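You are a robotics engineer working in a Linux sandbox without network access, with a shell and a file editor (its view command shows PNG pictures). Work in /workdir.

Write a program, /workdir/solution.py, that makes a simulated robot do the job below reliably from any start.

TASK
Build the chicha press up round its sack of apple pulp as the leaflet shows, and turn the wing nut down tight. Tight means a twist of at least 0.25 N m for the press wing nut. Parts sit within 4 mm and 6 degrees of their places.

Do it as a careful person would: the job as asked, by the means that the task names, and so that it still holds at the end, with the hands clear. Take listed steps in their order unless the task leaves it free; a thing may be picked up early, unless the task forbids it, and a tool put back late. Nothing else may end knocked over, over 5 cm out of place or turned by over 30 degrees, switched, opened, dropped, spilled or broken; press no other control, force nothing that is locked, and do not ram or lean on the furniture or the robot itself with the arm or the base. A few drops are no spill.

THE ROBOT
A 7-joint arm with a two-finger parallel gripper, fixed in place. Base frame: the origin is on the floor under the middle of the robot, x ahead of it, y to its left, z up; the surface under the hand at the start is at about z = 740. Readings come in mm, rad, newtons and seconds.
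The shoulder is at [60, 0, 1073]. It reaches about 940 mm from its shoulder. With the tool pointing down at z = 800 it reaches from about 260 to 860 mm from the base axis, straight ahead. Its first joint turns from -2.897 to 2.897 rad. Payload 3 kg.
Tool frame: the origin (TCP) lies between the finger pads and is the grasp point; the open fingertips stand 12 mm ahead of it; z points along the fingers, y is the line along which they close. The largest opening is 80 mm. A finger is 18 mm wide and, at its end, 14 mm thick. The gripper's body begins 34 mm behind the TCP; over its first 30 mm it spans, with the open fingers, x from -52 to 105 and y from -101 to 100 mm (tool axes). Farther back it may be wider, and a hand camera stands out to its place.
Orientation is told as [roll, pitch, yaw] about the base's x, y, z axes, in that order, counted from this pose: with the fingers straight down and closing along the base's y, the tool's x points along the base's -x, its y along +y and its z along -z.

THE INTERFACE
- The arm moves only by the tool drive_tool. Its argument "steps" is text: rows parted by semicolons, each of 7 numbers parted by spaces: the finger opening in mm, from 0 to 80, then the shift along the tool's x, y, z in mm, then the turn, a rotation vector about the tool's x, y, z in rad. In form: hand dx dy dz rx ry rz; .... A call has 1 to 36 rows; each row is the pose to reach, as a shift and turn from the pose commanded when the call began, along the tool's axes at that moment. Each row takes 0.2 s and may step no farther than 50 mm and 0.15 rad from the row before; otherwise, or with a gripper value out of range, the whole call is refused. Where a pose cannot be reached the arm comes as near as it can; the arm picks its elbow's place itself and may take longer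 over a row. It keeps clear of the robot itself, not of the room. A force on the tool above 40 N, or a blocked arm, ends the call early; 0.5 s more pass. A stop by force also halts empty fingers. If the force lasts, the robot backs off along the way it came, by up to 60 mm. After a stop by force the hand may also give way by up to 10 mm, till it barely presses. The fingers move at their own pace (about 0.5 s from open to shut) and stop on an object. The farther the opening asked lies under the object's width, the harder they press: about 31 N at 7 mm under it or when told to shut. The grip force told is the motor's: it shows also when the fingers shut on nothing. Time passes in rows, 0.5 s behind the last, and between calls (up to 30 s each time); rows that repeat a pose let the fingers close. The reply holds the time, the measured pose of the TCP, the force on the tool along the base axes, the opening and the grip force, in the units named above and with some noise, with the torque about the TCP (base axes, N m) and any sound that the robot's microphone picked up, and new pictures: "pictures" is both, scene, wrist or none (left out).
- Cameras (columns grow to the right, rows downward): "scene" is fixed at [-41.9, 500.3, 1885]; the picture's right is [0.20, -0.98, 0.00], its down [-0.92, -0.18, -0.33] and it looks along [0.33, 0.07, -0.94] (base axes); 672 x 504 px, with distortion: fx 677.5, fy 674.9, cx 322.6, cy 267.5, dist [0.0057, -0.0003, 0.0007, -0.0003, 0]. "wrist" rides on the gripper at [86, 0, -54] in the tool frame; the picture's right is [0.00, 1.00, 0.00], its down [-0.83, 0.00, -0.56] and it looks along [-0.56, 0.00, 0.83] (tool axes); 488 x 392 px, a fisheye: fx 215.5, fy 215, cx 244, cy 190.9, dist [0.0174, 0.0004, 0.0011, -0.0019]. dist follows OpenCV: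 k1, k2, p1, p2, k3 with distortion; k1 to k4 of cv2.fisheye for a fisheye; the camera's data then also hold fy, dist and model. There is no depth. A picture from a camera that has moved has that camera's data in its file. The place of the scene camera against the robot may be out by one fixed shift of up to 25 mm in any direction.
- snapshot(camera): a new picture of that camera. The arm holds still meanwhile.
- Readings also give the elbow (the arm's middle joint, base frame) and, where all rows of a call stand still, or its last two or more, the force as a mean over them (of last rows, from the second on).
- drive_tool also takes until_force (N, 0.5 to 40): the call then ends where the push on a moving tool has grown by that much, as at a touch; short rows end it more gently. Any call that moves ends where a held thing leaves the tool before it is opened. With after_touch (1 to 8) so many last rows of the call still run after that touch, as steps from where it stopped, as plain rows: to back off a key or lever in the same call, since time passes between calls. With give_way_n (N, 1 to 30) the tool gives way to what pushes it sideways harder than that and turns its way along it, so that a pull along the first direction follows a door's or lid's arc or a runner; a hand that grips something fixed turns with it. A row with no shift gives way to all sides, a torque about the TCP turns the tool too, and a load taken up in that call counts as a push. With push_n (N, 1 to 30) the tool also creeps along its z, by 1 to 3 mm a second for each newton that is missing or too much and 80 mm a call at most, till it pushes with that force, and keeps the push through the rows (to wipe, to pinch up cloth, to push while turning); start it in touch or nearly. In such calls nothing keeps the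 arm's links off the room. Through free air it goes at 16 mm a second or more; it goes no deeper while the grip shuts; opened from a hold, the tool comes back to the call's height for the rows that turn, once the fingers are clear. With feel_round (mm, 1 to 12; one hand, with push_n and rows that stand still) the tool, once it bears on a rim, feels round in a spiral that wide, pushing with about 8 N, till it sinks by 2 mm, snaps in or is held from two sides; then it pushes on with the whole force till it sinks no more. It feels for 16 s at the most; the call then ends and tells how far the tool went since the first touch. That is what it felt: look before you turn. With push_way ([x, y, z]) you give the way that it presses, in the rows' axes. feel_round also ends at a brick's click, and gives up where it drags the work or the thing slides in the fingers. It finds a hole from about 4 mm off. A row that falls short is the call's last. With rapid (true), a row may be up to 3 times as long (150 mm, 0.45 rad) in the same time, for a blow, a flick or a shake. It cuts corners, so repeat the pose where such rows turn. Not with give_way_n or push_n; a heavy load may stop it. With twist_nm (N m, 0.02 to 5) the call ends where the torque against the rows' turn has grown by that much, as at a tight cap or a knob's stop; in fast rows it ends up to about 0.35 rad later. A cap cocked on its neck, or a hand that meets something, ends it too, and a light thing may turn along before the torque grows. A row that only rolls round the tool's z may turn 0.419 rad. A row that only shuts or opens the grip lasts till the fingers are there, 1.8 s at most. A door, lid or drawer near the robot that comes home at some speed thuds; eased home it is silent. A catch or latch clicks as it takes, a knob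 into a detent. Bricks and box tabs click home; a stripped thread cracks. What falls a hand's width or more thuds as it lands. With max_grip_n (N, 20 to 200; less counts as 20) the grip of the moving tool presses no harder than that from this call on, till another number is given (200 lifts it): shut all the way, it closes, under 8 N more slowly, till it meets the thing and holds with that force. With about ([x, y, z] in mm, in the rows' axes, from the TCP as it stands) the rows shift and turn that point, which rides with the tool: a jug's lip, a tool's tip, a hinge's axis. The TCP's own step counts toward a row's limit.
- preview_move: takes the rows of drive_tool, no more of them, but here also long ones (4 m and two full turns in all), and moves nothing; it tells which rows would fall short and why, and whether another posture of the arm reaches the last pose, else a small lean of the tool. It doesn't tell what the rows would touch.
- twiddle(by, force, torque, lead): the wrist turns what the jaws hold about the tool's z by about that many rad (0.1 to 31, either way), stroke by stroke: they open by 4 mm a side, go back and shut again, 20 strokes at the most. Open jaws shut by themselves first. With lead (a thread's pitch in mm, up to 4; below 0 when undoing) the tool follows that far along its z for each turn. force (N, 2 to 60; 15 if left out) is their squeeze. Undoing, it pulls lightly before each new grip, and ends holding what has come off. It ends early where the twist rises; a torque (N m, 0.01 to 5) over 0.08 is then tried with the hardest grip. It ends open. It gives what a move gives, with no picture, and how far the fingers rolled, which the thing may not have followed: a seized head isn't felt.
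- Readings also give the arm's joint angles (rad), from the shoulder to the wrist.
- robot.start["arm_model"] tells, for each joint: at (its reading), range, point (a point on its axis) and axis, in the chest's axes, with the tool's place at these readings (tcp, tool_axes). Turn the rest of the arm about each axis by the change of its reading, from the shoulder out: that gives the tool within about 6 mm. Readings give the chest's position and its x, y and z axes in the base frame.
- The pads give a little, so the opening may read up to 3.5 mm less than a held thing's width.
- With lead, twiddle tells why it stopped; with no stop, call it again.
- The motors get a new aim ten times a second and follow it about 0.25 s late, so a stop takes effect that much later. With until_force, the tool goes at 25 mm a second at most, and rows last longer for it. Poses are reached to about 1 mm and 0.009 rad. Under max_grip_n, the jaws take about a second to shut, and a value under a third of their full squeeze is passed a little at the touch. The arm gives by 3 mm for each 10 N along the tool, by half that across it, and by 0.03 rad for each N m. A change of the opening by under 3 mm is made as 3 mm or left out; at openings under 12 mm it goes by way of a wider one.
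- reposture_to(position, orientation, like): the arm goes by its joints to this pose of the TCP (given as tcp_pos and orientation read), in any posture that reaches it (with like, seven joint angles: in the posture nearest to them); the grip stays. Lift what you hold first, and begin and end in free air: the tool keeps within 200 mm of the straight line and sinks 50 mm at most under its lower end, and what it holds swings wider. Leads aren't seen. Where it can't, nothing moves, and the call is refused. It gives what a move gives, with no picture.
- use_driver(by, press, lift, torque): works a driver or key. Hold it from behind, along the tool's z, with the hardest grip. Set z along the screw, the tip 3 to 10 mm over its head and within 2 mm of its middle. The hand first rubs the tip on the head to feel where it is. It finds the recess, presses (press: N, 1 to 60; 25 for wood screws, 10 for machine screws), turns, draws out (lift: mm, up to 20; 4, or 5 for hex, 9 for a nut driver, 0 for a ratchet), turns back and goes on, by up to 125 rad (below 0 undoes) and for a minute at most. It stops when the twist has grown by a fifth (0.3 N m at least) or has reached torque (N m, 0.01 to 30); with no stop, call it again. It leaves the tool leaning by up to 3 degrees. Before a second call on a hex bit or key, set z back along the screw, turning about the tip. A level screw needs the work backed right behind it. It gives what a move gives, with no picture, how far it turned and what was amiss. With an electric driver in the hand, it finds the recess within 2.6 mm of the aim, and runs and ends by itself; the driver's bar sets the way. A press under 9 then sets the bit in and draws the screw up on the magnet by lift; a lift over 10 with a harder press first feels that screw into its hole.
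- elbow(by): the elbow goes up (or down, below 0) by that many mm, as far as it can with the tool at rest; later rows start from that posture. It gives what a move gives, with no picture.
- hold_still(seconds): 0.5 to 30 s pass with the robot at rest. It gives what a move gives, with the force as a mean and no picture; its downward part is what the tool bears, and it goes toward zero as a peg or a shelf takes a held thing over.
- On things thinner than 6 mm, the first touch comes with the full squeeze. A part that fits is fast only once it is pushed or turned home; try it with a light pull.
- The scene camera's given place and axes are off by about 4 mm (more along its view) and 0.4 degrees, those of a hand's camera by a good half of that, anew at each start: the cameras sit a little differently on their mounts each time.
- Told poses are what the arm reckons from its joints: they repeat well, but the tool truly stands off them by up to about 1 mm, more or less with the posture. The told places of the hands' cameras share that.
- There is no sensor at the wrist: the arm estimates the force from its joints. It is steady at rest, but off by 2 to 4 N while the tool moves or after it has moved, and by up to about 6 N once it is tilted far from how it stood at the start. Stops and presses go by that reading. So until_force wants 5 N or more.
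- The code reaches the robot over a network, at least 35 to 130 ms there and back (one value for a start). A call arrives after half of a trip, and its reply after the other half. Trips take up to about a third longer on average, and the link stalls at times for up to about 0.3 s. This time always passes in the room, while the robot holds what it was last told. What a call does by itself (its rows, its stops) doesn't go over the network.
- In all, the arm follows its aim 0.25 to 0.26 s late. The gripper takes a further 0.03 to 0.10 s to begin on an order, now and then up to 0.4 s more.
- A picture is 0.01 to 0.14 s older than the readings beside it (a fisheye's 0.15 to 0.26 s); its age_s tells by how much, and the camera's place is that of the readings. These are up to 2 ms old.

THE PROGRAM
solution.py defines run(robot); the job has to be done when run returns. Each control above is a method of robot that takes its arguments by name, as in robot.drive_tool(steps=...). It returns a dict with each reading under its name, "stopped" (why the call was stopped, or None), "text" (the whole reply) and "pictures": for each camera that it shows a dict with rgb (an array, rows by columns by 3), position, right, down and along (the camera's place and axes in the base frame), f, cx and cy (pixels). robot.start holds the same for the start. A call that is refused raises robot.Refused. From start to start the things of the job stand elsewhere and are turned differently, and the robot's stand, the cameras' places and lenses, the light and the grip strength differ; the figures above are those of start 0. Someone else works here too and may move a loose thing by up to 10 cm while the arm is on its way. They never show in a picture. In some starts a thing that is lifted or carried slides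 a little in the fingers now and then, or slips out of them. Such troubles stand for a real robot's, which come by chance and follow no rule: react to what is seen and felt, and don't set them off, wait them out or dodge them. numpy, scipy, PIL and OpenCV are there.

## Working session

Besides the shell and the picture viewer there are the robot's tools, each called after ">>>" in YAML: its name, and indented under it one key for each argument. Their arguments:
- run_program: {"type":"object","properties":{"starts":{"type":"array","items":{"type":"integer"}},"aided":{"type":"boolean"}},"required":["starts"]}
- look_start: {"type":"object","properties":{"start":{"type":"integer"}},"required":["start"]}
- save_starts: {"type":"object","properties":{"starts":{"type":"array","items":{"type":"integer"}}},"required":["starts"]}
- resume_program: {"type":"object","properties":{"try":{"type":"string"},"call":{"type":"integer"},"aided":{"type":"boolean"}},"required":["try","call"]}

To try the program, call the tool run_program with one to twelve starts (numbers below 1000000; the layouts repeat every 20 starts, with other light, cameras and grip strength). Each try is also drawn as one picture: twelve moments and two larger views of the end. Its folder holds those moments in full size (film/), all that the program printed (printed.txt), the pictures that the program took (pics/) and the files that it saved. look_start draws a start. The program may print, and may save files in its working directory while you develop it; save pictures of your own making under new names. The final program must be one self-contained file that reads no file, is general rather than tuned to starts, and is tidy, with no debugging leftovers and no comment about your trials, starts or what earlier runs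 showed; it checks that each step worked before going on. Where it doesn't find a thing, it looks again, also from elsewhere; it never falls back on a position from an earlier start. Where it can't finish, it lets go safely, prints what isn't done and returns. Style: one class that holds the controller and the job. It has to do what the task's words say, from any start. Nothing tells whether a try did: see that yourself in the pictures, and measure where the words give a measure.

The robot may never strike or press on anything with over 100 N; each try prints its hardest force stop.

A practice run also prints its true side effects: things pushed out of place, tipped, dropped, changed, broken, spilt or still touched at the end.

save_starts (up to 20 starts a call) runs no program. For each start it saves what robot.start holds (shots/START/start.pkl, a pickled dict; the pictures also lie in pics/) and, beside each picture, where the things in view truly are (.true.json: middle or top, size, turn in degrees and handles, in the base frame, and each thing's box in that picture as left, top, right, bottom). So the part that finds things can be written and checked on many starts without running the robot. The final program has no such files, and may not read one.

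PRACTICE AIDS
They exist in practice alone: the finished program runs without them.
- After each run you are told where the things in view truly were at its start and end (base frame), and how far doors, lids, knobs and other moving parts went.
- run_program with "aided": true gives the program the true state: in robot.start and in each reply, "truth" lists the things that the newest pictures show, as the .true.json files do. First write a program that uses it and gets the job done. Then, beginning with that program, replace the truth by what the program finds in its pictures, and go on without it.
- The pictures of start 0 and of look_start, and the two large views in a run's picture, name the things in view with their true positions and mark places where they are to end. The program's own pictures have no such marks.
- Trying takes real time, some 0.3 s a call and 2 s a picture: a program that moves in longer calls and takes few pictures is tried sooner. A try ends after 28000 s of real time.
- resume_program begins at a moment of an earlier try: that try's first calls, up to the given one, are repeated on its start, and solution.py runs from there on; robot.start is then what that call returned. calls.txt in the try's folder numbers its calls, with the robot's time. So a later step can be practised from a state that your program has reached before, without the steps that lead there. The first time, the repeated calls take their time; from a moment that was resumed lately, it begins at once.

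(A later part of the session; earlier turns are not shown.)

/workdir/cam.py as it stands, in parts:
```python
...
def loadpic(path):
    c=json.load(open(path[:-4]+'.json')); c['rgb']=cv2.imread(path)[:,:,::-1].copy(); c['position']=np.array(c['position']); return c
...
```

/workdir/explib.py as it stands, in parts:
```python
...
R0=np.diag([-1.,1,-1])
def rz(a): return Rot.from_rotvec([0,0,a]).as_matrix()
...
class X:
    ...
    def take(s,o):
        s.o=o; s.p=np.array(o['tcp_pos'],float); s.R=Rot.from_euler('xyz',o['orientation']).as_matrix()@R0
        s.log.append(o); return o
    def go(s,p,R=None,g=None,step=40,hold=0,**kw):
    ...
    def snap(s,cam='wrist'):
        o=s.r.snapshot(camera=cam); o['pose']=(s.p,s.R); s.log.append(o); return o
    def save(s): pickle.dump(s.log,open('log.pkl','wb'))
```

View /workdir/v/a.png

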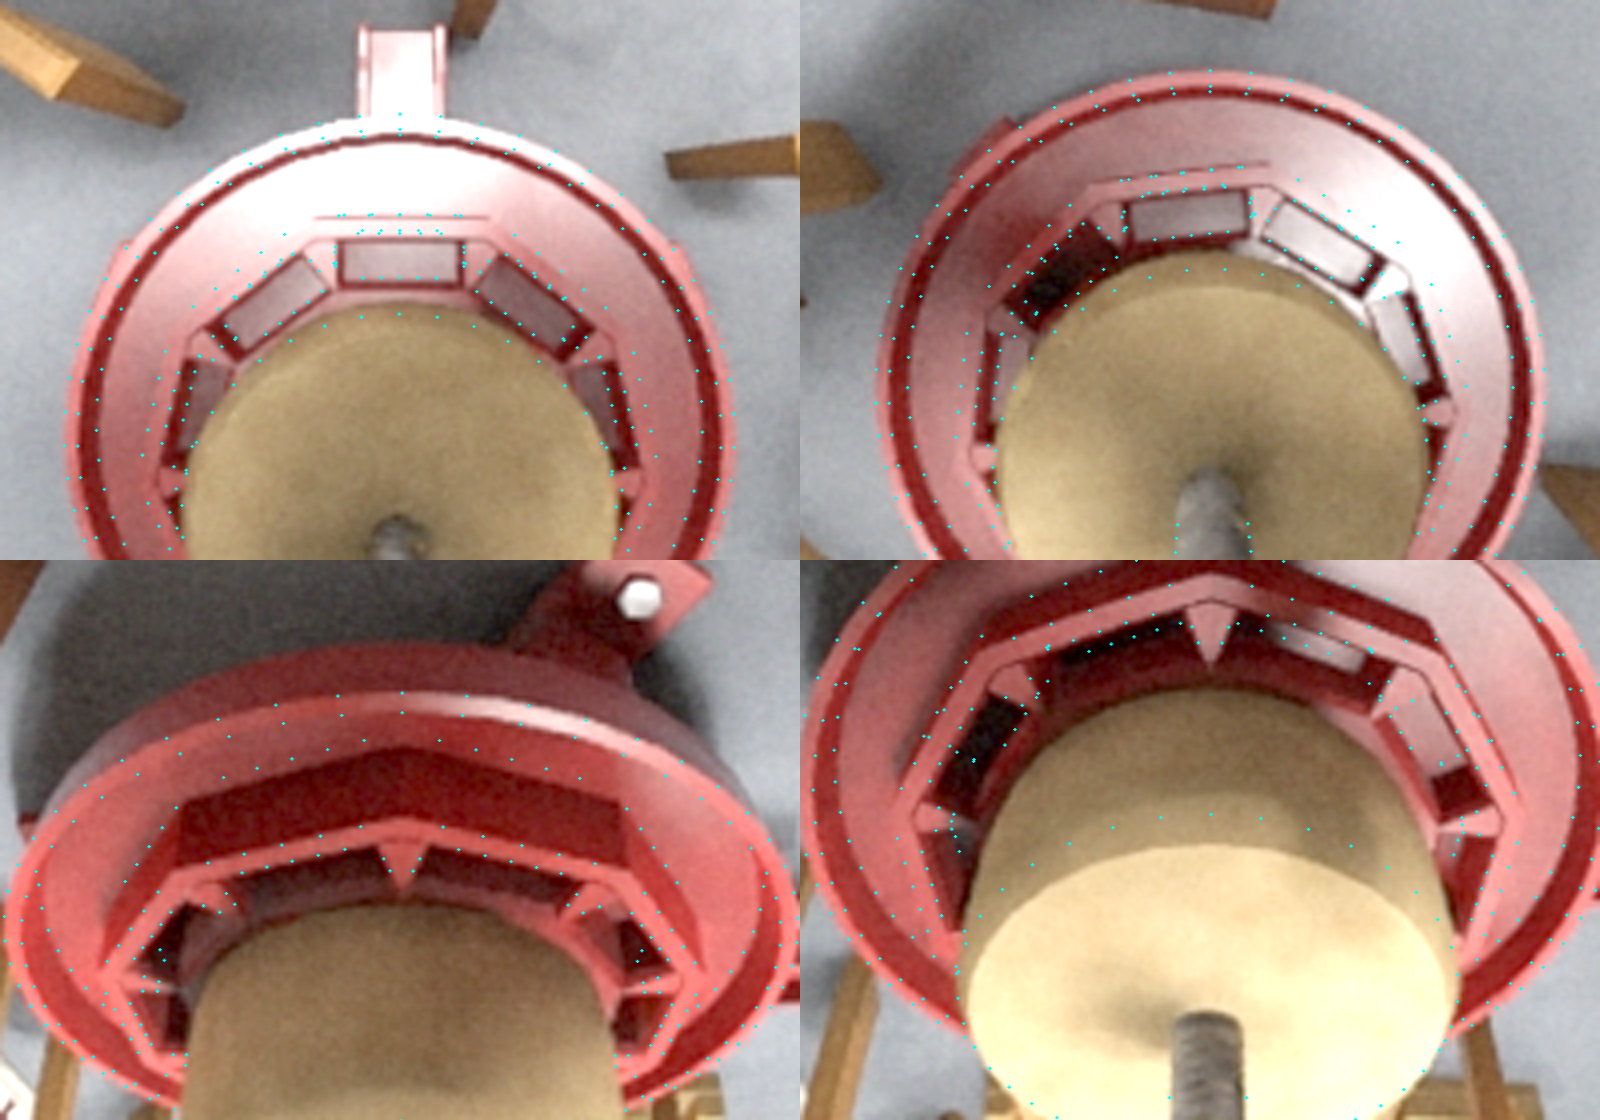

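```bash
cd /workdir; cat explib.py > solution.py; cat >> solution.py <<'E'
def run(robot):
    x=X(robot)
    c=np.array([579.9,220.2,0.])
    def touch(p,d,name,R=None,step=1.):
        x.go(p,R,hold=1); o=x.go(np.array(p)+d,R,step=step,until_force=5)
        q=x.p.copy(); h=x.take(robot.hold_still(seconds=.6))
        print('>>>',name,np.round(q-c,1),o['contact_force'],'then',np.round(x.p-c,1),h['contact_force'])
        x.go(p,R)
    x.go([560,-60,1050],R0,g=0); x.go([560,-60,800],R0)
    touch([560,-60,765],[0,0,-25],'table',R0)
    x.go([560,-60,1050],R0); x.go(c+[0,0,1050],R0)
    touch(c+[0,0,985],[0,0,-25],'spindle',R0)
    x.go(c+[0,0,1050],R0)
    for yo in (0,45,-45,80,-80):
        x.go(c+[-80,yo,1000],R0)
        for b in ((38,45,55,65,78) if yo==0 else (42,60,78)):
            touch(c+[-72,yo,961-b],[52,0,0],f'hand -x y={yo} b={b}',R0,1.5)
        x.go(c+[-80,yo,1000],R0)
    x.go(c+[0,-88,1000],rz(np.pi/2)@R0)
    R=rz(np.pi/2)@R0
    touch(c+[0,-45,895],[0,0,-30],'sack',R)
    x.go(c+[0,-103,900],R)
    touch(c+[0,-103,830],[0,0,-30],'rim',R)
    touch(c+[0,-82,835],[0,0,-30],'decagon',R)
    x.go(c+[0,-103,1050],R)
    x.go(c+[0,0,1050],R0)
    x.go(c+[0,0,1000],R0)
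    for xo in (0,25,45):
        x.go(c+[xo,40,1000],R0)
        touch(c+[xo,40,940],[0,0,-30],f'palm x={xo}',R0)
    x.go(c+[0,40,1050],R0)
    x.save()
E
```

```text
(no output)
```

>>> run_program:
  starts: [17]
  aided: true

```text
start 17: the program crashed; ended at 190 s after 94 calls; force stops 1, the hardest at 40 N; side effects: none; picture: runs/007_start17/film.png
truly, at the start (base frame, mm): oak stave middle [614.0, 589.0, 797.0], turned 133.0 degrees; oak stave middle [713.0, 433.0, 797.0], turned -136.0 degrees; oak stave middle [453.0, 132.0, 797.0], turned -133.0 degrees; oak stave middle [422.0, 244.0, 797.0], turned -12.0 degrees; oak stave middle [670.0, 595.0, 797.0], turned 113.0 degrees; oak stave middle [719.0, 323.0, 797.0], turned 76.0 degrees; oak stave middle [475.0, 328.0, 797.0], turned -74.0 degrees; oak stave middle [708.0, 532.0, 797.0], turned -31.0 degrees; oak stave middle [371.0, 480.0, 797.0], turned 67.0 degrees; oak stave middle [733.0, 256.0, 797.0], turned -11.0 degrees; iron hoop middle [682.0, -218.0, 749.0], turned 20.0 degrees; half plate middle [432.0, 16.0, 755.0], turned 21.0 degrees; press block middle [704.0, 134.0, 762.0], turned 127.0 degrees; half plate middle [381.0, -256.0, 755.0], turned 118.0 degrees; press block middle [740.0, -40.0, 762.0], turned -40.0 degrees; thrust washer middle [377.0, 177.0, 746.0], turned -37.0 degrees
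truly, at the end (base frame, mm): oak stave middle [614.0, 589.0, 797.0], turned 133.0 degrees; oak stave middle [713.0, 433.0, 797.0], turned -136.0 degrees; oak stave middle [453.0, 132.0, 797.0], turned -133.0 degrees; oak stave middle [422.0, 244.0, 797.0], turned -12.0 degrees; oak stave middle [670.0, 595.0, 797.0], turned 113.0 degrees; oak stave middle [719.0, 323.0, 797.0], turned 76.0 degrees; oak stave middle [475.0, 328.0, 797.0], turned -74.0 degrees; oak stave middle [708.0, 532.0, 797.0], turned -31.0 degrees; oak stave middle [371.0, 480.0, 797.0], turned 67.0 degrees; oak stave middle [733.0, 256.0, 797.0], turned -11.0 degrees; iron hoop middle [682.0, -218.0, 749.0], turned 20.0 degrees; half plate middle [432.0, 16.0, 755.0], turned 21.0 degrees; press block middle [704.0, 134.0, 762.0], turned 127.0 degrees; half plate middle [381.0, -256.0, 755.0], turned 118.0 degrees; press block middle [740.0, -40.0, 762.0], turned -40.0 degrees; thrust washer middle [377.0, 177.0, 746.0], turned -37.0 degrees
005  0.    -0.002] F [1.1, 0.5, -0.1] None t 174.0 g 0.0 23.5 [0.26, 0.059, 0.044, 2.499, -0.012, 0.585, 0.314]
go [507.9 140.2 883. ] err [ 0.   0.1 -0.3] [ 0.009 -0.    -0.002] F [1.5, 0.0, 0.6] None t 175.0 g 0.0 23.7 [0.257, 0.105, 0.045, 2.506, 0.005, 0.529, 0.298]
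go [559.9 140.2 883. ] err [-5.1  0.5  0. ] [ 0.004 -0.003  0.005] F [-2.1, 0.1, 0.2] stopped in row 34: the force on the tool changed by as much as was asked; the commanded pose now lies on the row's line, as far along as the tool got t 182.4 g 0.0 24.0 [0.243, 0.208, 0.033, 2.353, -0.009, 0.578, 0.278]
>>> hand -x y=-80 b=78 [-25.1 -79.5 883. ] [-2.1, 0.1, 0.2] then [-25.2 -79.5 883. ] [-1.2, 0.5, -0.4]
go [507.9 140.2 883. ] err [ 0.  -0.4 -0.4] [-0.002  0.002  0.005] F [2.1, 0.4, -0.4] None t 184.5 g 0.0 23.9 [0.258, 0.105, 0.044, 2.503, -0.01, 0.536, 0.305]
go [ 499.9  140.2 1000. ] err [-0.1  0.8  0.1] [-0.009 -0.002 -0.006] F [0.6, 0.7, -1.5] None t 185.8 g 0.0 23.3 [0.26, -0.161, 0.052, 2.45, -0.002, 0.853, 0.318]
go [ 579.9  132.2 1000. ] err [ 0.1  0.  -0.1] [0.009 0.003 0.001] F [-0.6, 0.0, -0.8] None t 188.8 g 0.0 23.9 [0.265, 0.051, -0.019, 2.203, 0.014, 0.89, -1.335]
go [579.9 175.2 895. ] err [  1.1 -11.8  30. ] [-0.002  0.004  0.003] F [-0.1, 0.5, 1.6] stopped in row 4: the force on the tool passed its limit at 40 N (the readings are from after the stop); the commanded pose is now the measured one t 190.1 g 0.0 0.0 [0.293, 0.199, 0.01, 2.222, -0.003, 0.724, -1.267]
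Traceback (most recent call last):
  File "solution.py", line 44, in run
    touch(c+[0,-45,895],[0,0,-30],'sack',R)
    ~~~~~^^^^^^^^^^^^^^^^^^^^^^^^^^^^^^^^^^
  File "solution.py", line 28, in touch
    x.go(p,R,hold=1); o=x.go(np.array(p)+d,R,step=step,until_force=5)
                        ~~~~^^^^^^^^^^^^^^^^^^^^^^^^^^^^^^^^^^^^^^^^^
  File "solution.py", line 18, in go
    o=s.take(s.r.drive_tool(steps=';'.join(' '.join('%.4f'%v for v in r) for r in rows),**kw))
             ~~~~~~~~~~~~~~^^^^^^^^^^^^^^^^^^^^^^^^^^^^^^^^^^^^^^^^^^^^^^^^^^^^^^^^^^^^^^^^^^
Refused: the rows must be a list of 1 to 36 entries
```

```bash
cd /workdir; grep '>>>' runs/007*/printed.txt; grep -m3 'stopped' runs/007*/printed.txt
```

```text
>>> table [ -20.2 -279.8  752.3] [0.2, 0.4, 1.9] then [ -20.2 -279.8  752.3] [0.4, 0.5, 1.2]
>>> spindle [ 5.000e-01 -1.000e-01  9.825e+02] [0.7, -0.4, 1.8] then [ 5.000e-01 -1.000e-01  9.825e+02] [0.7, -0.3, 1.4]
>>> hand -x y=0 b=38 [-5.860e+01 -3.000e-01  9.234e+02] [0.1, -0.3, -0.1] then [-5.870e+01 -2.000e-01  9.234e+02] [-0.1, -0.4, 0.1]
>>> hand -x y=0 b=45 [-5.980e+01 -1.000e-01  9.157e+02] [0.0, 0.4, -1.2] then [-5.980e+01 -1.000e-01  9.156e+02] [0.0, 0.3, -1.1]
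>>> hand -x y=0 b=55 [-6.030e+01  3.000e-01  9.065e+02] [-1.6, -0.4, -0.4] then [-6.040e+01  4.000e-01  9.064e+02] [-1.2, -0.3, -0.7]
>>> hand -x y=0 b=65 [-6.00e+01  5.00e-01  8.97e+02] [-1.9, -0.7, 0.3] then [-6.010e+01  5.000e-01  8.969e+02] [-1.7, -0.6, 0.2]
>>> hand -x y=0 b=78 [-6.010e+01  4.000e-01  8.831e+02] [-1.0, -0.6, 0.0] then [-6.020e+01  4.000e-01  8.829e+02] [-0.4, -0.6, -0.3]
>>> hand -x y=45 b=42 [-26.4  45.5 919.9] [-0.6, -0.2, 0.5] then [-26.5  45.5 919.9] [-0.5, -0.4, 0.5]
>>> hand -x y=45 b=60 [-26.4  44.8 900.7] [-1.2, 0.0, -0.8] then [-26.5  44.8 900.7] [-0.7, 0.2, -1.0]
>>> hand -x y=45 b=78 [-30.8  45.8 884.1] [-5.4, -2.9, 5.5] then [-30.9  45.6 883.9] [-0.5, -0.4, 2.3]
>>> hand -x y=-45 b=42 [-25.6 -45.5 919. ] [-1.4, 0.2, -0.6] then [-25.6 -45.5 919. ] [-1.1, 0.3, -1.0]
>>> hand -x y=-45 b=60 [-25.9 -44.3 900.4] [-0.6, 0.2, -0.9] then [-25.9 -44.2 900.3] [-0.5, 0.2, -0.8]
>>> hand -x y=-45 b=78 [-26.  -44.6 883.4] [0.0, 0.2, 0.8] then [-26.1 -44.6 883.3] [0.0, 0.2, 0.8]
>>> hand -x y=80 b=42 [-26.7  80.  919.5] [-1.8, -1.2, 1.4] then [-26.8  80.2 919.5] [-1.6, -1.4, 0.9]
>>> hand -x y=80 b=60 [-28.3  80.4 900.9] [-2.9, -0.1, -0.3] then [-28.4  80.4 900.9] [-2.2, 0.6, -1.0]
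>>> hand -x y=80 b=78 [-31.5  79.3 882.5] [-1.0, -1.0, -0.7] then [-31.5  79.4 882.5] [-0.9, -1.1, -0.9]
>>> hand -x y=-80 b=42 [-25.9 -80.  919. ] [-0.6, -0.8, -1.5] then [-25.9 -79.9 919. ] [-0.8, -1.0, -1.4]
>>> hand -x y=-80 b=60 [-25.7 -79.7 901.1] [-1.1, -0.5, -0.8] then [-25.7 -79.7 901.1] [-1.1, -0.6, -0.8]
>>> hand -x y=-80 b=78 [-25.1 -79.5 883. ] [-2.1, 0.1, 0.2] then [-25.2 -79.5 883. ] [-1.2, 0.5, -0.4]
go [560 -60 740] err [-0.3  0.4 12.3] [ 0.     0.002 -0.002] F [0.2, 0.4, 1.9] stopped in row 16: the force on the tool changed by as much as was asked; the commanded pose now lies on the row's line, as far along as the tool got t 8.8 g 0.0 23.7 [0.087, 0.534, -0.162, 2.328, 0.286, 0.297, -0.326]
go [579.9 220.2 960. ] err [ 0.5 -0.1 22.5] [ 0.003 -0.002 -0.004] F [0.7, -0.4, 1.8] stopped in row 7: the force on the tool changed by as much as was asked; the commanded pose now lies on the row's line, as far along as the tool got t 18.2 g 0.0 23.9 [0.41, 0.152, -0.01, 2.117, 0.005, 0.871, 0.4]
go [559.9 220.2 923. ] err [-38.6  -0.3   0.4] [ 0.002 -0.003  0.007] F [0.1, -0.3, -0.1] stopped in row 11: the force on the tool changed by as much as was asked; the commanded pose now lies on the row's line, as far along as the tool got t 26.2 g 0.0 23.8 [0.417, 0.112, 0.026, 2.353, -0.003, 0.674, 0.44]
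```

```bash
cd /workdir; cat explib.py > solution.py; cat >> solution.py <<'E'
def run(robot):
    x=X(robot)
    c=np.array([579.9,220.2,0.])
    def touch(p,d,name,R=None,step=2.,back=True):
        x.go(p,R,hold=1); o=x.go(np.array(p)+d,R,step=max(step,np.linalg.norm(d)/34),until_force=5)
        q=x.R.T@(c+[0,0,970.2]-x.p)
        print('>>>',name,'spindle in tool',np.round(q,1),'z',x.p[2],bool(o['stopped']))
        if back: x.go(p,R)
    x.go(c+[0,0,1050],R0,g=0)
    P=lambda tx,ty,b: c+[tx,-ty,970.2-b]
    for tx,ty in [(-56,0),(-46,0),(-34,0),(-24,0),(0,35),(0,60),(0,90),(22,0),(32,0),(45,0),(60,0),(75,0),(90,0),(105,0),(115,0)]:
        x.go([*x.p[:2],995],R0); x.go(P(tx,ty,-25),R0)
        touch(P(tx,ty,24),[0,0,-62],f'down {tx} {ty}',R0,back=False)
    for b in (44,60,85):
        for tx in (-52,-42,-32,32,48,65,85,105):
            if x.p[2]>950 or tx==32:
                x.go([*x.p[:2],995],R0); x.go(P(tx,55,-25),R0)
            touch(P(tx,55,b),[0,50,0],f'side b={b} {tx}',R0,2.5)
        x.go([*x.p[:2],995],R0)
    R=rz(np.pi/2)@R0
    x.go(c+[0,-103,1000],R)
    touch(c+[0,-103,830],[0,0,-30],'rim',R,1)
    touch(c+[0,-82,835],[0,0,-30],'decagon',R,1)
    x.go(c+[0,-103,1000],R); x.go(c+[-45,-35,1000],R0)
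    touch(c+[-30,-48,895],[0,0,-30],'sack',R0,1)
    x.go([*x.p[:2],1050],R0)
    for yaw in (0,1.2,2.4):
        x.go([450,600,1250],rz(yaw)@R0); x.snap('scene')
    x.save()
E
```

```text
(no output)
```

>>> run_program:
  starts: [17]
  aided: true

```text
start 17: the program crashed; ended at 107 s after 63 calls; force stops 1, the hardest at 40 N; side effects: none; picture: runs/008_start17/film.png
truly, at the start (base frame, mm): oak stave middle [614.0, 589.0, 797.0], turned 133.0 degrees; oak stave middle [713.0, 433.0, 797.0], turned -136.0 degrees; oak stave middle [453.0, 132.0, 797.0], turned -133.0 degrees; oak stave middle [422.0, 244.0, 797.0], turned -12.0 degrees; oak stave middle [670.0, 595.0, 797.0], turned 113.0 degrees; oak stave middle [719.0, 323.0, 797.0], turned 76.0 degrees; oak stave middle [475.0, 328.0, 797.0], turned -74.0 degrees; oak stave middle [708.0, 532.0, 797.0], turned -31.0 degrees; oak stave middle [371.0, 480.0, 797.0], turned 67.0 degrees; oak stave middle [733.0, 256.0, 797.0], turned -11.0 degrees; iron hoop middle [682.0, -218.0, 749.0], turned 20.0 degrees; half plate middle [432.0, 16.0, 755.0], turned 21.0 degrees; press block middle [704.0, 134.0, 762.0], turned 127.0 degrees; half plate middle [381.0, -256.0, 755.0], turned 118.0 degrees; press block middle [740.0, -40.0, 762.0], turned -40.0 degrees; thrust washer middle [377.0, 177.0, 746.0], turned -37.0 degrees
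truly, at the end (base frame, mm): oak stave middle [614.0, 589.0, 797.0], turned 133.0 degrees; oak stave middle [713.0, 433.0, 797.0], turned -136.0 degrees; oak stave middle [453.0, 132.0, 797.0], turned -133.0 degrees; oak stave middle [422.0, 244.0, 797.0], turned -12.0 degrees; oak stave middle [670.0, 595.0, 797.0], turned 113.0 degrees; oak stave middle [719.0, 323.0, 797.0], turned 76.0 degrees; oak stave middle [475.0, 328.0, 797.0], turned -74.0 degrees; oak stave middle [708.0, 532.0, 797.0], turned -31.0 degrees; oak stave middle [371.0, 480.0, 797.0], turned 67.0 degrees; oak stave middle [733.0, 256.0, 797.0], turned -11.0 degrees; iron hoop middle [682.0, -218.0, 749.0], turned 20.0 degrees; half plate middle [432.0, 16.0, 755.0], turned 21.0 degrees; press block middle [704.0, 134.0, 762.0], turned 127.0 degrees; half plate middle [381.0, -256.0, 755.0], turned 118.0 degrees; press block middle [740.0, -40.0, 762.0], turned -40.0 degrees; thrust washer middle [377.0, 177.0, 746.0], turned -37.0 degrees
he tool changed by as much as was asked; the commanded pose now lies on the row's line, as far along as the tool got t 97.5 g 0.0 23.9 [0.291, 0.522, 0.052, 1.751, -0.031, 0.878, 0.358]
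>>> down 105 0 spindle in tool [105.4   0.2 -55. ] z 914.5 True
go [684.9 220.  995. ] err [-0.9  0.3  0. ] [0.002 0.    0.   ] F [1.3, 0.7, -0.9] None t 98.7 g 0.0 23.7 [0.29, 0.412, 0.056, 1.7, -0.024, 1.03, 0.354]
go [694.9 220.2 995.2] err [ 0.1  0.1 -0.5] [-0.006 -0.003 -0.   ] F [-0.8, 0.4, 0.4] None t 99.4 g 0.0 23.8 [0.291, 0.445, 0.052, 1.653, -0.035, 1.044, 0.356]
go [694.9 220.2 946.2] err [0.3 0.1 0.7] [ 0.002 -0.002  0.   ] F [1.2, 1.0, 0.5] None t 100.6 g 0.0 23.8 [0.288, 0.501, 0.054, 1.695, -0.03, 0.944, 0.353]
go [694.9 220.2 884.2] err [ 0.1  0.1 15.3] [ 0.002  0.005 -0.   ] F [1.5, -0.6, 0.4] stopped in row 26: the force on the tool changed by as much as was asked; the commanded pose now lies on the row's line, as far along as the tool got t 106.5 g 0.0 23.9 [0.288, 0.571, 0.052, 1.71, -0.031, 0.866, 0.353]
>>> down 115 0 spindle in tool [115.5   0.  -70.1] z 899.5 True
go [527.9 165.2 926.2] err [160.9  50.3 -20.2] [ 0.002  0.023 -0.009] F [0.1, 0.5, 0.2] stopped in row 2: the force on the tool passed its limit at 40 N (the readings are from after the stop); the commanded pose is now the measured one t 107.4 g 0.0 0.0 [0.281, 0.548, 0.052, 1.728, -0.024, 0.888, 0.351]
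Traceback (most recent call last):
  File "solution.py", line 41, in run
    touch(P(tx,55,b),[0,50,0],f'side b={b} {tx}',R0,2.5)
    ~~~~~^^^^^^^^^^^^^^^^^^^^^^^^^^^^^^^^^^^^^^^^^^^^^^^
  File "solution.py", line 28, in touch
    x.go(p,R,hold=1); o=x.go(np.array(p)+d,R,step=max(step,np.linalg.norm(d)/34),until_force=5)
                        ~~~~^^^^^^^^^^^^^^^^^^^^^^^^^^^^^^^^^^^^^^^^^^^^^^^^^^^^^^^^^^^^^^^^^^^
  File "solution.py", line 18, in go
    o=s.take(s.r.drive_tool(steps=';'.join(' '.join('%.4f'%v for v in r) for r in rows),**kw))
             ~~~~~~~~~~~~~~^^^^^^^^^^^^^^^^^^^^^^^^^^^^^^^^^^^^^^^^^^^^^^^^^^^^^^^^^^^^^^^^^^
Refused: the rows must be a list of 1 to 36 entries
```

```bash
cd /workdir; grep '>>>' runs/008*/printed.txt; python3 -c "
from cam import *
save('a.png',np.hstack([loadpic(f)['rgb'][:400,:500] for f in sorted(glob.glob('runs/008_start17/pics/*scene.png'))[1:]]))"
```

```text
>>> down -56 0 spindle in tool [-55.9  -0.5 -45.2] z 925.1 True
>>> down -46 0 spindle in tool [-45.7  -0.4 -45. ] z 924.9 True
>>> down -34 0 spindle in tool [-33.6  -0.3 -45.4] z 924.8 True
>>> down -24 0 spindle in tool [-23.4  -0.4 -37.5] z 932.7 True
>>> down 0 35 spindle in tool [  1.4  35.5 -34.3] z 935.9 True
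>>> down 0 60 spindle in tool [  1.   59.7 -34.2] z 936.3 True
>>> down 0 90 spindle in tool [  0.4  89.2 -34.5] z 935.7 True
>>> down 22 0 spindle in tool [ 23.1   0.3 -37.3] z 933.0 True
>>> down 32 0 spindle in tool [ 31.9  -0.8 -85.4] z 884.9 False
>>> down 45 0 spindle in tool [ 45.1   0.  -80.2] z 889.9 True
>>> down 60 0 spindle in tool [ 60.3   0.6 -74.4] z 895.5 True
>>> down 75 0 spindle in tool [ 74.8  -0.7 -59.5] z 910.3 True
>>> down 90 0 spindle in tool [ 90.    0.  -49.1] z 921.1 True
>>> down 105 0 spindle in tool [105.4   0.2 -55. ] z 914.5 True
>>> down 115 0 spindle in tool [115.5   0.  -70.1] z 899.5 TrueTraceback (most recent call last):
  File "<string>", line 3, in <module>
    save('a.png',np.hstack([loadpic(f)['rgb'][:400,:500] for f in sorted(glob.glob('runs/008_start17/pics/*scene.png'))[1:]]))
                 ~~~~~~~~~^^^^^^^^^^^^^^^^^^^^^^^^^^^^^^^^^^^^^^^^^^^^^^^^^^^^^^^^^^^^^^^^^^^^^^^^^^^^^^^^^^^^^^^^^^^^^^^^^^^
    return _nx.concatenate(arrs, 1, dtype=dtype, casting=casting)
           ~~~~~~~~~~~~~~~^^^^^^^^^^^^^^^^^^^^^^^^^^^^^^^^^^^^^^^
ValueError: need at least one array to concatenate
```

View /workdir/v/a.png

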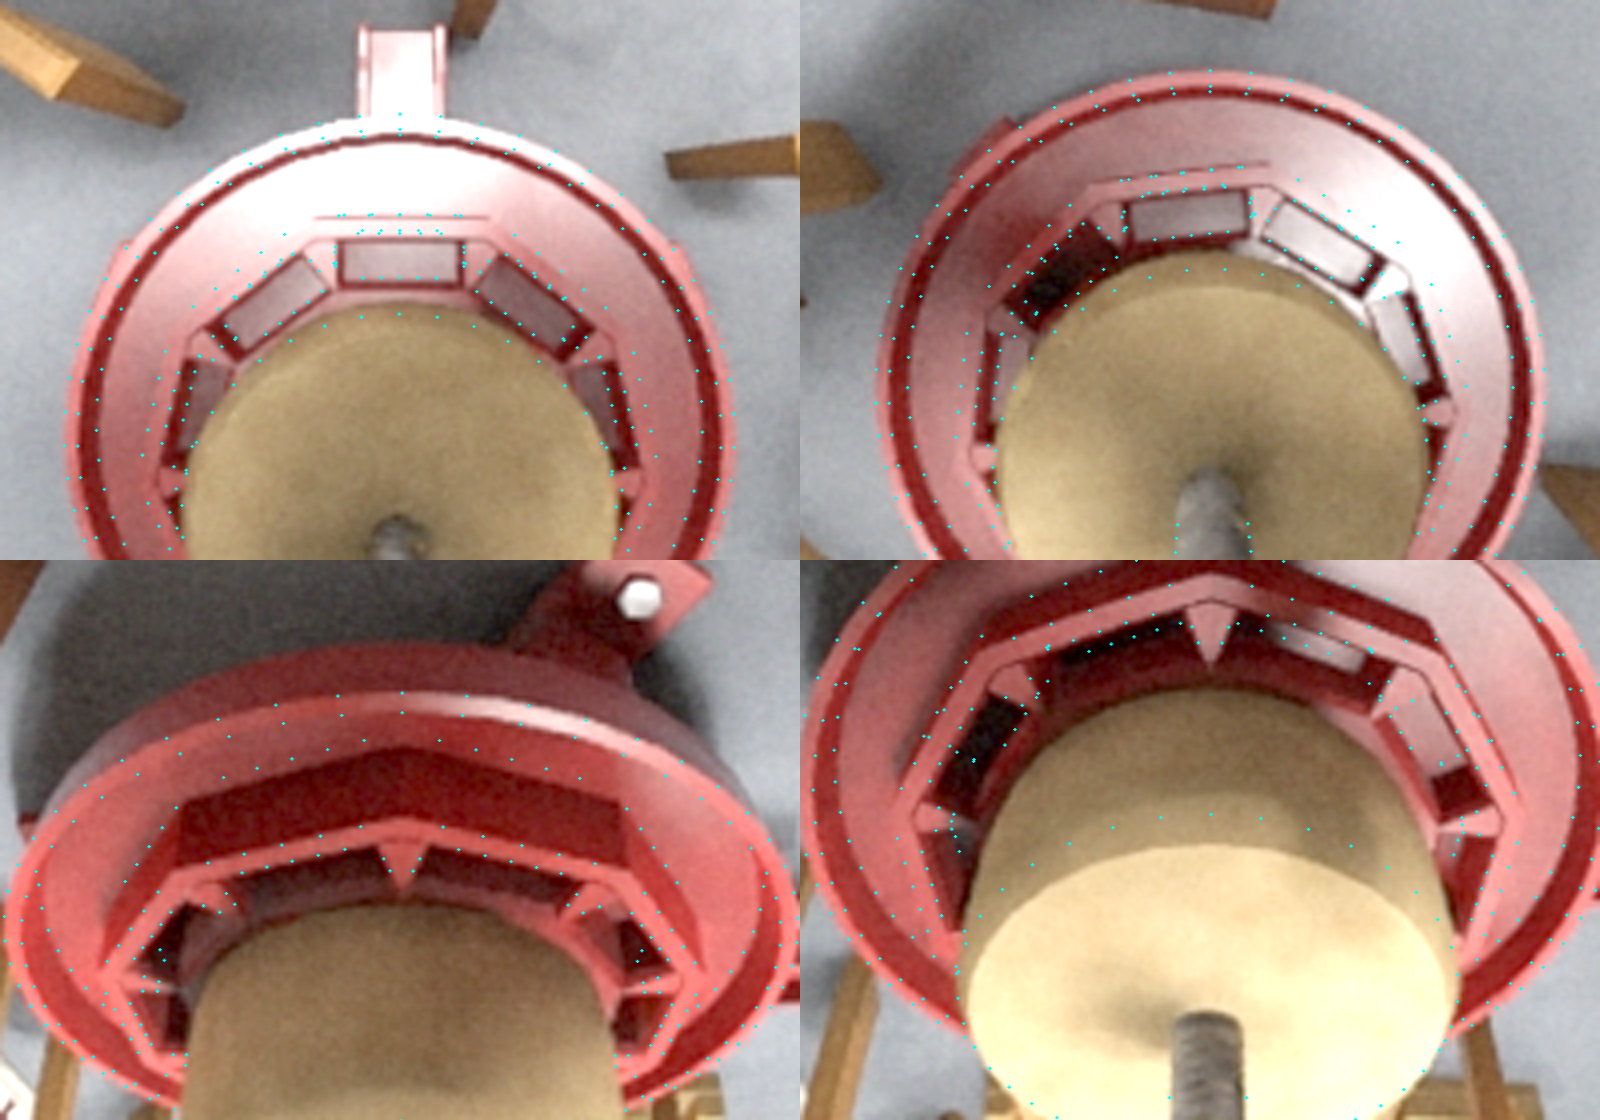

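```bash
cd /workdir; cat explib.py > solution.py; cat >> solution.py <<'E'
def run(robot):
    x=X(robot)
    c=np.array([579.9,220.2,0.])
    def touch(p,d,name,R=None,step=2.,back=True):
        x.go(p,R,hold=1); o=x.go(np.array(p)+d,R,step=max(step,np.linalg.norm(d)/34),until_force=5)
        q=x.R.T@(c+[0,0,970.2]-x.p)
        print('>>>',name,'spindle in tool',np.round(q,1),'p',np.round(x.p-c,1),bool(o['stopped']),o['contact_force'])
        if back: x.go(p,R)
    x.go(c+[0,0,1050],R0,g=0)
    P=lambda tx,ty,b: c+[tx,-ty,970.2-b]
    for tx,b in ((-50,60),(-38,60),(-50,85),(34,85),(55,85),(75,85),(95,85),(95,58)):
        x.go([*x.p[:2],995],R0); x.go(P(tx,55,-25),R0)
        touch(P(tx,55,b),[0,55,0],f'side b={b} {tx}',R0,2.5)
    x.go([*x.p[:2],995],R0)
    R=rz(np.pi/2)@R0
    x.go(c+[0,-103,1000],R)
    touch(c+[0,-103,830],[0,0,-30],'rim',R,1)
    touch(c+[0,-82,835],[0,0,-30],'decagon',R,1)
    x.go(c+[0,-103,1000],R); x.go(c+[-32,-48,1000],R0)
    touch(c+[-32,-48,895],[0,0,-30],'sack',R0,1)
    x.go([*x.p[:2],1050],R0)
    R=rz(np.radians(-74+90))@R0
    x.go([475,328,1050],R,g=50); x.go([475,328,880],R,hold=1); x.snap(); x.go([475,328,853],R,hold=1); x.snap()
    x.go(x.p,R,g=0,hold=2); x.snap(); z0=x.p[2]
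    x.go([475,328,1000],R); x.snap()
    R=R0
    q=c+[-64.5,0,0]
    x.go(q+[0,0,1000],R); x.go(q+[0,0,z0+80],R,hold=1); x.snap()
    touch(q+[0,0,z0+76],[0,0,-40],f'floor {z0}',R,1.2,back=False); x.snap()
    zf=x.p[2]
    for h in (3,15):
        for d in ([-6,0,0],[6,0,0],[0,6,0],[0,-6,0]):
            if h==3 or d[1]: touch(q+[0,0,zf+h],d,f'wall {h} {d}',R,.4); x.snap()
    x.go(q+[0,0,zf+12],R,hold=1); x.go(x.p,R,g=44,hold=3); x.snap()
    x.go(q+[0,0,1050],R,g=80); x.snap()
    for yaw in (0,1.2,2.4):
        x.go([450,600,1250],rz(yaw)@R0); x.snap('scene')
    x.save()
E
```

```text
(no output)
```

>>> run_program:
  starts: [17]
  aided: true

```text
start 17: the program ran to its end; ended at 153 s after 105 calls; force stops 0; side effects: none; picture: runs/009_start17/film.png
truly, at the start (base frame, mm): oak stave middle [614.0, 589.0, 797.0], turned 133.0 degrees; oak stave middle [713.0, 433.0, 797.0], turned -136.0 degrees; oak stave middle [453.0, 132.0, 797.0], turned -133.0 degrees; oak stave middle [422.0, 244.0, 797.0], turned -12.0 degrees; oak stave middle [670.0, 595.0, 797.0], turned 113.0 degrees; oak stave middle [719.0, 323.0, 797.0], turned 76.0 degrees; oak stave middle [475.0, 328.0, 797.0], turned -74.0 degrees; oak stave middle [708.0, 532.0, 797.0], turned -31.0 degrees; oak stave middle [371.0, 480.0, 797.0], turned 67.0 degrees; oak stave middle [733.0, 256.0, 797.0], turned -11.0 degrees; iron hoop middle [682.0, -218.0, 749.0], turned 20.0 degrees; half plate middle [432.0, 16.0, 755.0], turned 21.0 degrees; press block middle [704.0, 134.0, 762.0], turned 127.0 degrees; half plate middle [381.0, -256.0, 755.0], turned 118.0 degrees; press block middle [740.0, -40.0, 762.0], turned -40.0 degrees; thrust washer middle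 [377.0, 177.0, 746.0], turned -37.0 degrees
truly, at the end (base frame, mm): oak stave middle [614.0, 589.0, 797.0], turned 133.0 degrees; oak stave middle [713.0, 433.0, 797.0], turned -136.0 degrees; oak stave middle [453.0, 132.0, 797.0], turned -133.0 degrees; oak stave middle [422.0, 244.0, 797.0], turned -12.0 degrees; oak stave middle [670.0, 595.0, 797.0], turned 113.0 degrees; oak stave middle [719.0, 323.0, 797.0], turned 76.0 degrees; oak stave middle [516.0, 220.0, 847.0], turned -90.0 degrees; oak stave middle [708.0, 532.0, 797.0], turned -31.0 degrees; oak stave middle [371.0, 480.0, 797.0], turned 67.0 degrees; oak stave middle [733.0, 256.0, 797.0], turned -11.0 degrees; iron hoop middle [682.0, -218.0, 749.0], turned 20.0 degrees; half plate middle [432.0, 16.0, 755.0], turned 21.0 degrees; press block middle [704.0, 134.0, 762.0], turned 127.0 degrees; half plate middle [381.0, -256.0, 755.0], turned 118.0 degrees; press block middle [740.0, -40.0, 762.0], turned -40.0 degrees; thrust washer middle [377.0, 177.0, 746.0], turned -37.0 degrees
g 31.2 32.3 [0.208, 0.143, 0.241, 2.37, -0.066, 0.637, 0.497]
go [515.4 220.2 918.2] err [0.1 0.  0.4] [-0.005 -0.     0.001] F [-0.3, -0.2, -2.3] None t 132.6 g 31.2 31.8 [0.206, 0.117, 0.244, 2.367, -0.052, 0.667, 0.489]
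go [515.4 226.2 918.2] err [ 0.3 -4.2  0.1] [-0.007  0.    -0.002] F [-0.2, -1.6, -0.6] stopped in row 13: the force on the tool changed by as much as was asked; the commanded pose now lies on the row's line, as far along as the tool got t 135.8 g 31.2 32.4 [0.209, 0.119, 0.244, 2.365, -0.056, 0.667, 0.497]
>>> wall 15 [0, 6, 0] spindle in tool [-64.2  -2.  -51.9] p [-64.2   1.8 918.3] True [-0.2, -1.6, -0.6]
go [515.4 220.2 918.2] err [-0.9  0.8  0.3] [ 0.004 -0.004  0.   ] F [1.3, 0.3, -0.8] None t 136.6 g 31.2 31.9 [0.204, 0.112, 0.246, 2.374, -0.042, 0.654, 0.483]
go [515.4 220.2 918.2] err [ 0.3 -0.5 -0.2] [0.007 0.    0.   ] F [0.2, 2.0, 0.2] None t 137.6 g 31.2 32.1 [0.201, 0.113, 0.244, 2.372, -0.035, 0.656, 0.473]
go [515.4 214.2 918.2] err [0.  3.3 0. ] [0.007 0.002 0.002] F [-0.8, 2.6, -1.3] stopped in row 14: the force on the tool changed by as much as was asked; the commanded pose now lies on the row's line, as far along as the tool got t 141.1 g 31.2 32.4 [0.199, 0.11, 0.243, 2.375, -0.033, 0.658, 0.464]
>>> wall 15 [0, -6, 0] spindle in tool [-64.4   2.9 -52.1] p [-64.5  -2.7 918.2] True [-0.8, 2.6, -1.3]
go [515.4 220.2 918.2] err [ 0.7 -0.4  0. ] [-0.014  0.004  0.   ] F [0.4, -0.8, -1.3] None t 141.9 g 31.2 31.8 [0.208, 0.119, 0.241, 2.361, -0.063, 0.675, 0.497]
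go [515.4 220.2 915.2] err [-0.4 -0.9 -0.7] [-0.002 -0.002 -0.   ] F [1.5, -0.4, 1.0] None t 142.9 g 31.2 32.1 [0.206, 0.12, 0.243, 2.374, -0.054, 0.649, 0.489]
go [515.  219.3 914.5] err [-0.5  0.8  0.9] [ 0.004  0.003 -0.   ] F [1.0, 0.3, 0.3] None t 144.3 g 44.2 0.0 [0.202, 0.119, 0.244, 2.374, -0.038, 0.654, 0.478]
go [ 515.4  220.2 1050. ] err [-0.2  0.3 -0.3] [ 0.005 -0.002  0.001] F [0.7, -0.2, -1.5] None t 145.7 g 80.0 0.0 [0.199, -0.106, 0.246, 2.248, 0.037, 0.993, 0.422]
go [ 450  600 1250] err [  2.7 -17.4 -10.9] [-0.002  0.    -0.003] F [0.6, -0.1, -0.3] None t 149.1 g 80.0 0.0 [0.846, 0.78, 0.414, 0.48, -0.305, 1.911, 1.047]
go [ 450  600 1250] err [  1.3 -16.2 -10.4] [ 1.000e-03 -2.000e-03 -1.001e+00] F [1.0, 0.6, -0.8] None t 150.1 g 80.0 0.0 [0.857, 0.789, 0.401, 0.463, -0.3, 1.916, 0.845]
go [ 450  600 1250] err [  0.1 -14.4  -9.4] [ 0.008  0.002 -1.719] F [0.4, -0.9, 0.3] None t 153.1 g 80.0 0.1 [0.871, 0.775, 0.353, 0.478, -0.26, 1.902, 0.36]
```

```bash
cd /workdir; grep '>>>' runs/009*/printed.txt; python3 -c "
from cam import *
a=np.hstack([loadpic(f)['rgb'][:392,:488] for f in sorted(glob.glob('runs/009_start17/pics/*scene.png'))[1:]])
w=[loadpic(f)['rgb'] for f in sorted(glob.glob('runs/009_start17/pics/*wrist.png'))[1:]]
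save('a.png',np.vstack([a,np.hstack([w[0],w[2],w[4]]),np.hstack([w[5],w[-2],w[-1]])]))"
```

```text
>>> side b=60 -50 spindle in tool [-49.8  23.8 -59.6] p [-49.9 -24.  910.7] True [-0.3, -1.7, 0.2]
>>> side b=60 -38 spindle in tool [-37.6  23.8 -59.8] p [-37.8 -23.5 910.4] True [-1.1, -2.6, -0.6]
>>> side b=85 -50 spindle in tool [-50.   23.9 -84.8] p [-49.7 -23.7 885.2] True [0.2, -2.1, -0.9]
>>> side b=85 34 spindle in tool [ 35.    1.7 -84.2] p [ 34.8  -1.1 885.9] True [0.6, 0.2, 0.1]
>>> side b=85 55 spindle in tool [ 55.1  12.5 -84.9] p [ 55.2 -11.8 885.2] True [-0.5, -1.8, -0.2]
>>> side b=85 75 spindle in tool [ 74.7  19.4 -85. ] p [ 74.7 -19.3 885.2] True [0.2, -1.3, 0.7]
>>> side b=85 95 spindle in tool [ 95.5  19.7 -84.8] p [ 95.7 -19.2 885.6] True [0.5, -2.4, -0.3]
>>> side b=58 95 spindle in tool [ 94.8  19.6 -58.3] p [ 94.9 -18.9 911.9] True [0.0, -1.6, -0.1]
>>> rim spindle in tool [-104.     0.3 -149.6] p [ 3.000e-01 -1.026e+02  8.197e+02] True [0.6, 0.2, -0.1]
>>> decagon spindle in tool [ -81.6    0.8 -148.1] p [ 5.000e-01 -8.220e+01  8.224e+02] True [0.6, -0.2, 2.0]
>>> sack spindle in tool [-32.2  47.7 -92.9] p [-32.  -48.  877.4] True [0.2, 0.8, 1.7]
>>> floor 853.4 spindle in tool [-63.5  -0.6 -67.3] p [-6.380e+01  3.000e-01  9.032e+02] True [0.2, -0.2, 0.9]
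>>> wall 3 [-6, 0, 0] spindle in tool [-70.5  -0.8 -63.4] p [-7.010e+01  5.000e-01  9.063e+02] False [4.2, 0.7, -0.9]
>>> wall 3 [6, 0, 0] spindle in tool [-60.1  -0.1 -64.2] p [-6.01e+01 -1.00e-01  9.06e+02] True [-0.7, -0.9, -0.6]
>>> wall 3 [0, 6, 0] spindle in tool [-64.8  -1.4 -64.6] p [-65.1   1.1 905.9] True [1.7, -0.8, -0.3]
>>> wall 3 [0, -6, 0] spindle in tool [-64.7   2.4 -64. ] p [-64.6  -1.6 906. ] True [0.9, 1.4, -0.6]
>>> wall 15 [0, 6, 0] spindle in tool [-64.2  -2.  -51.9] p [-64.2   1.8 918.3] True [-0.2, -1.6, -0.6]
>>> wall 15 [0, -6, 0] spindle in tool [-64.4   2.9 -52.1] p [-64.5  -2.7 918.2] True [-0.8, 2.6, -1.3]
```

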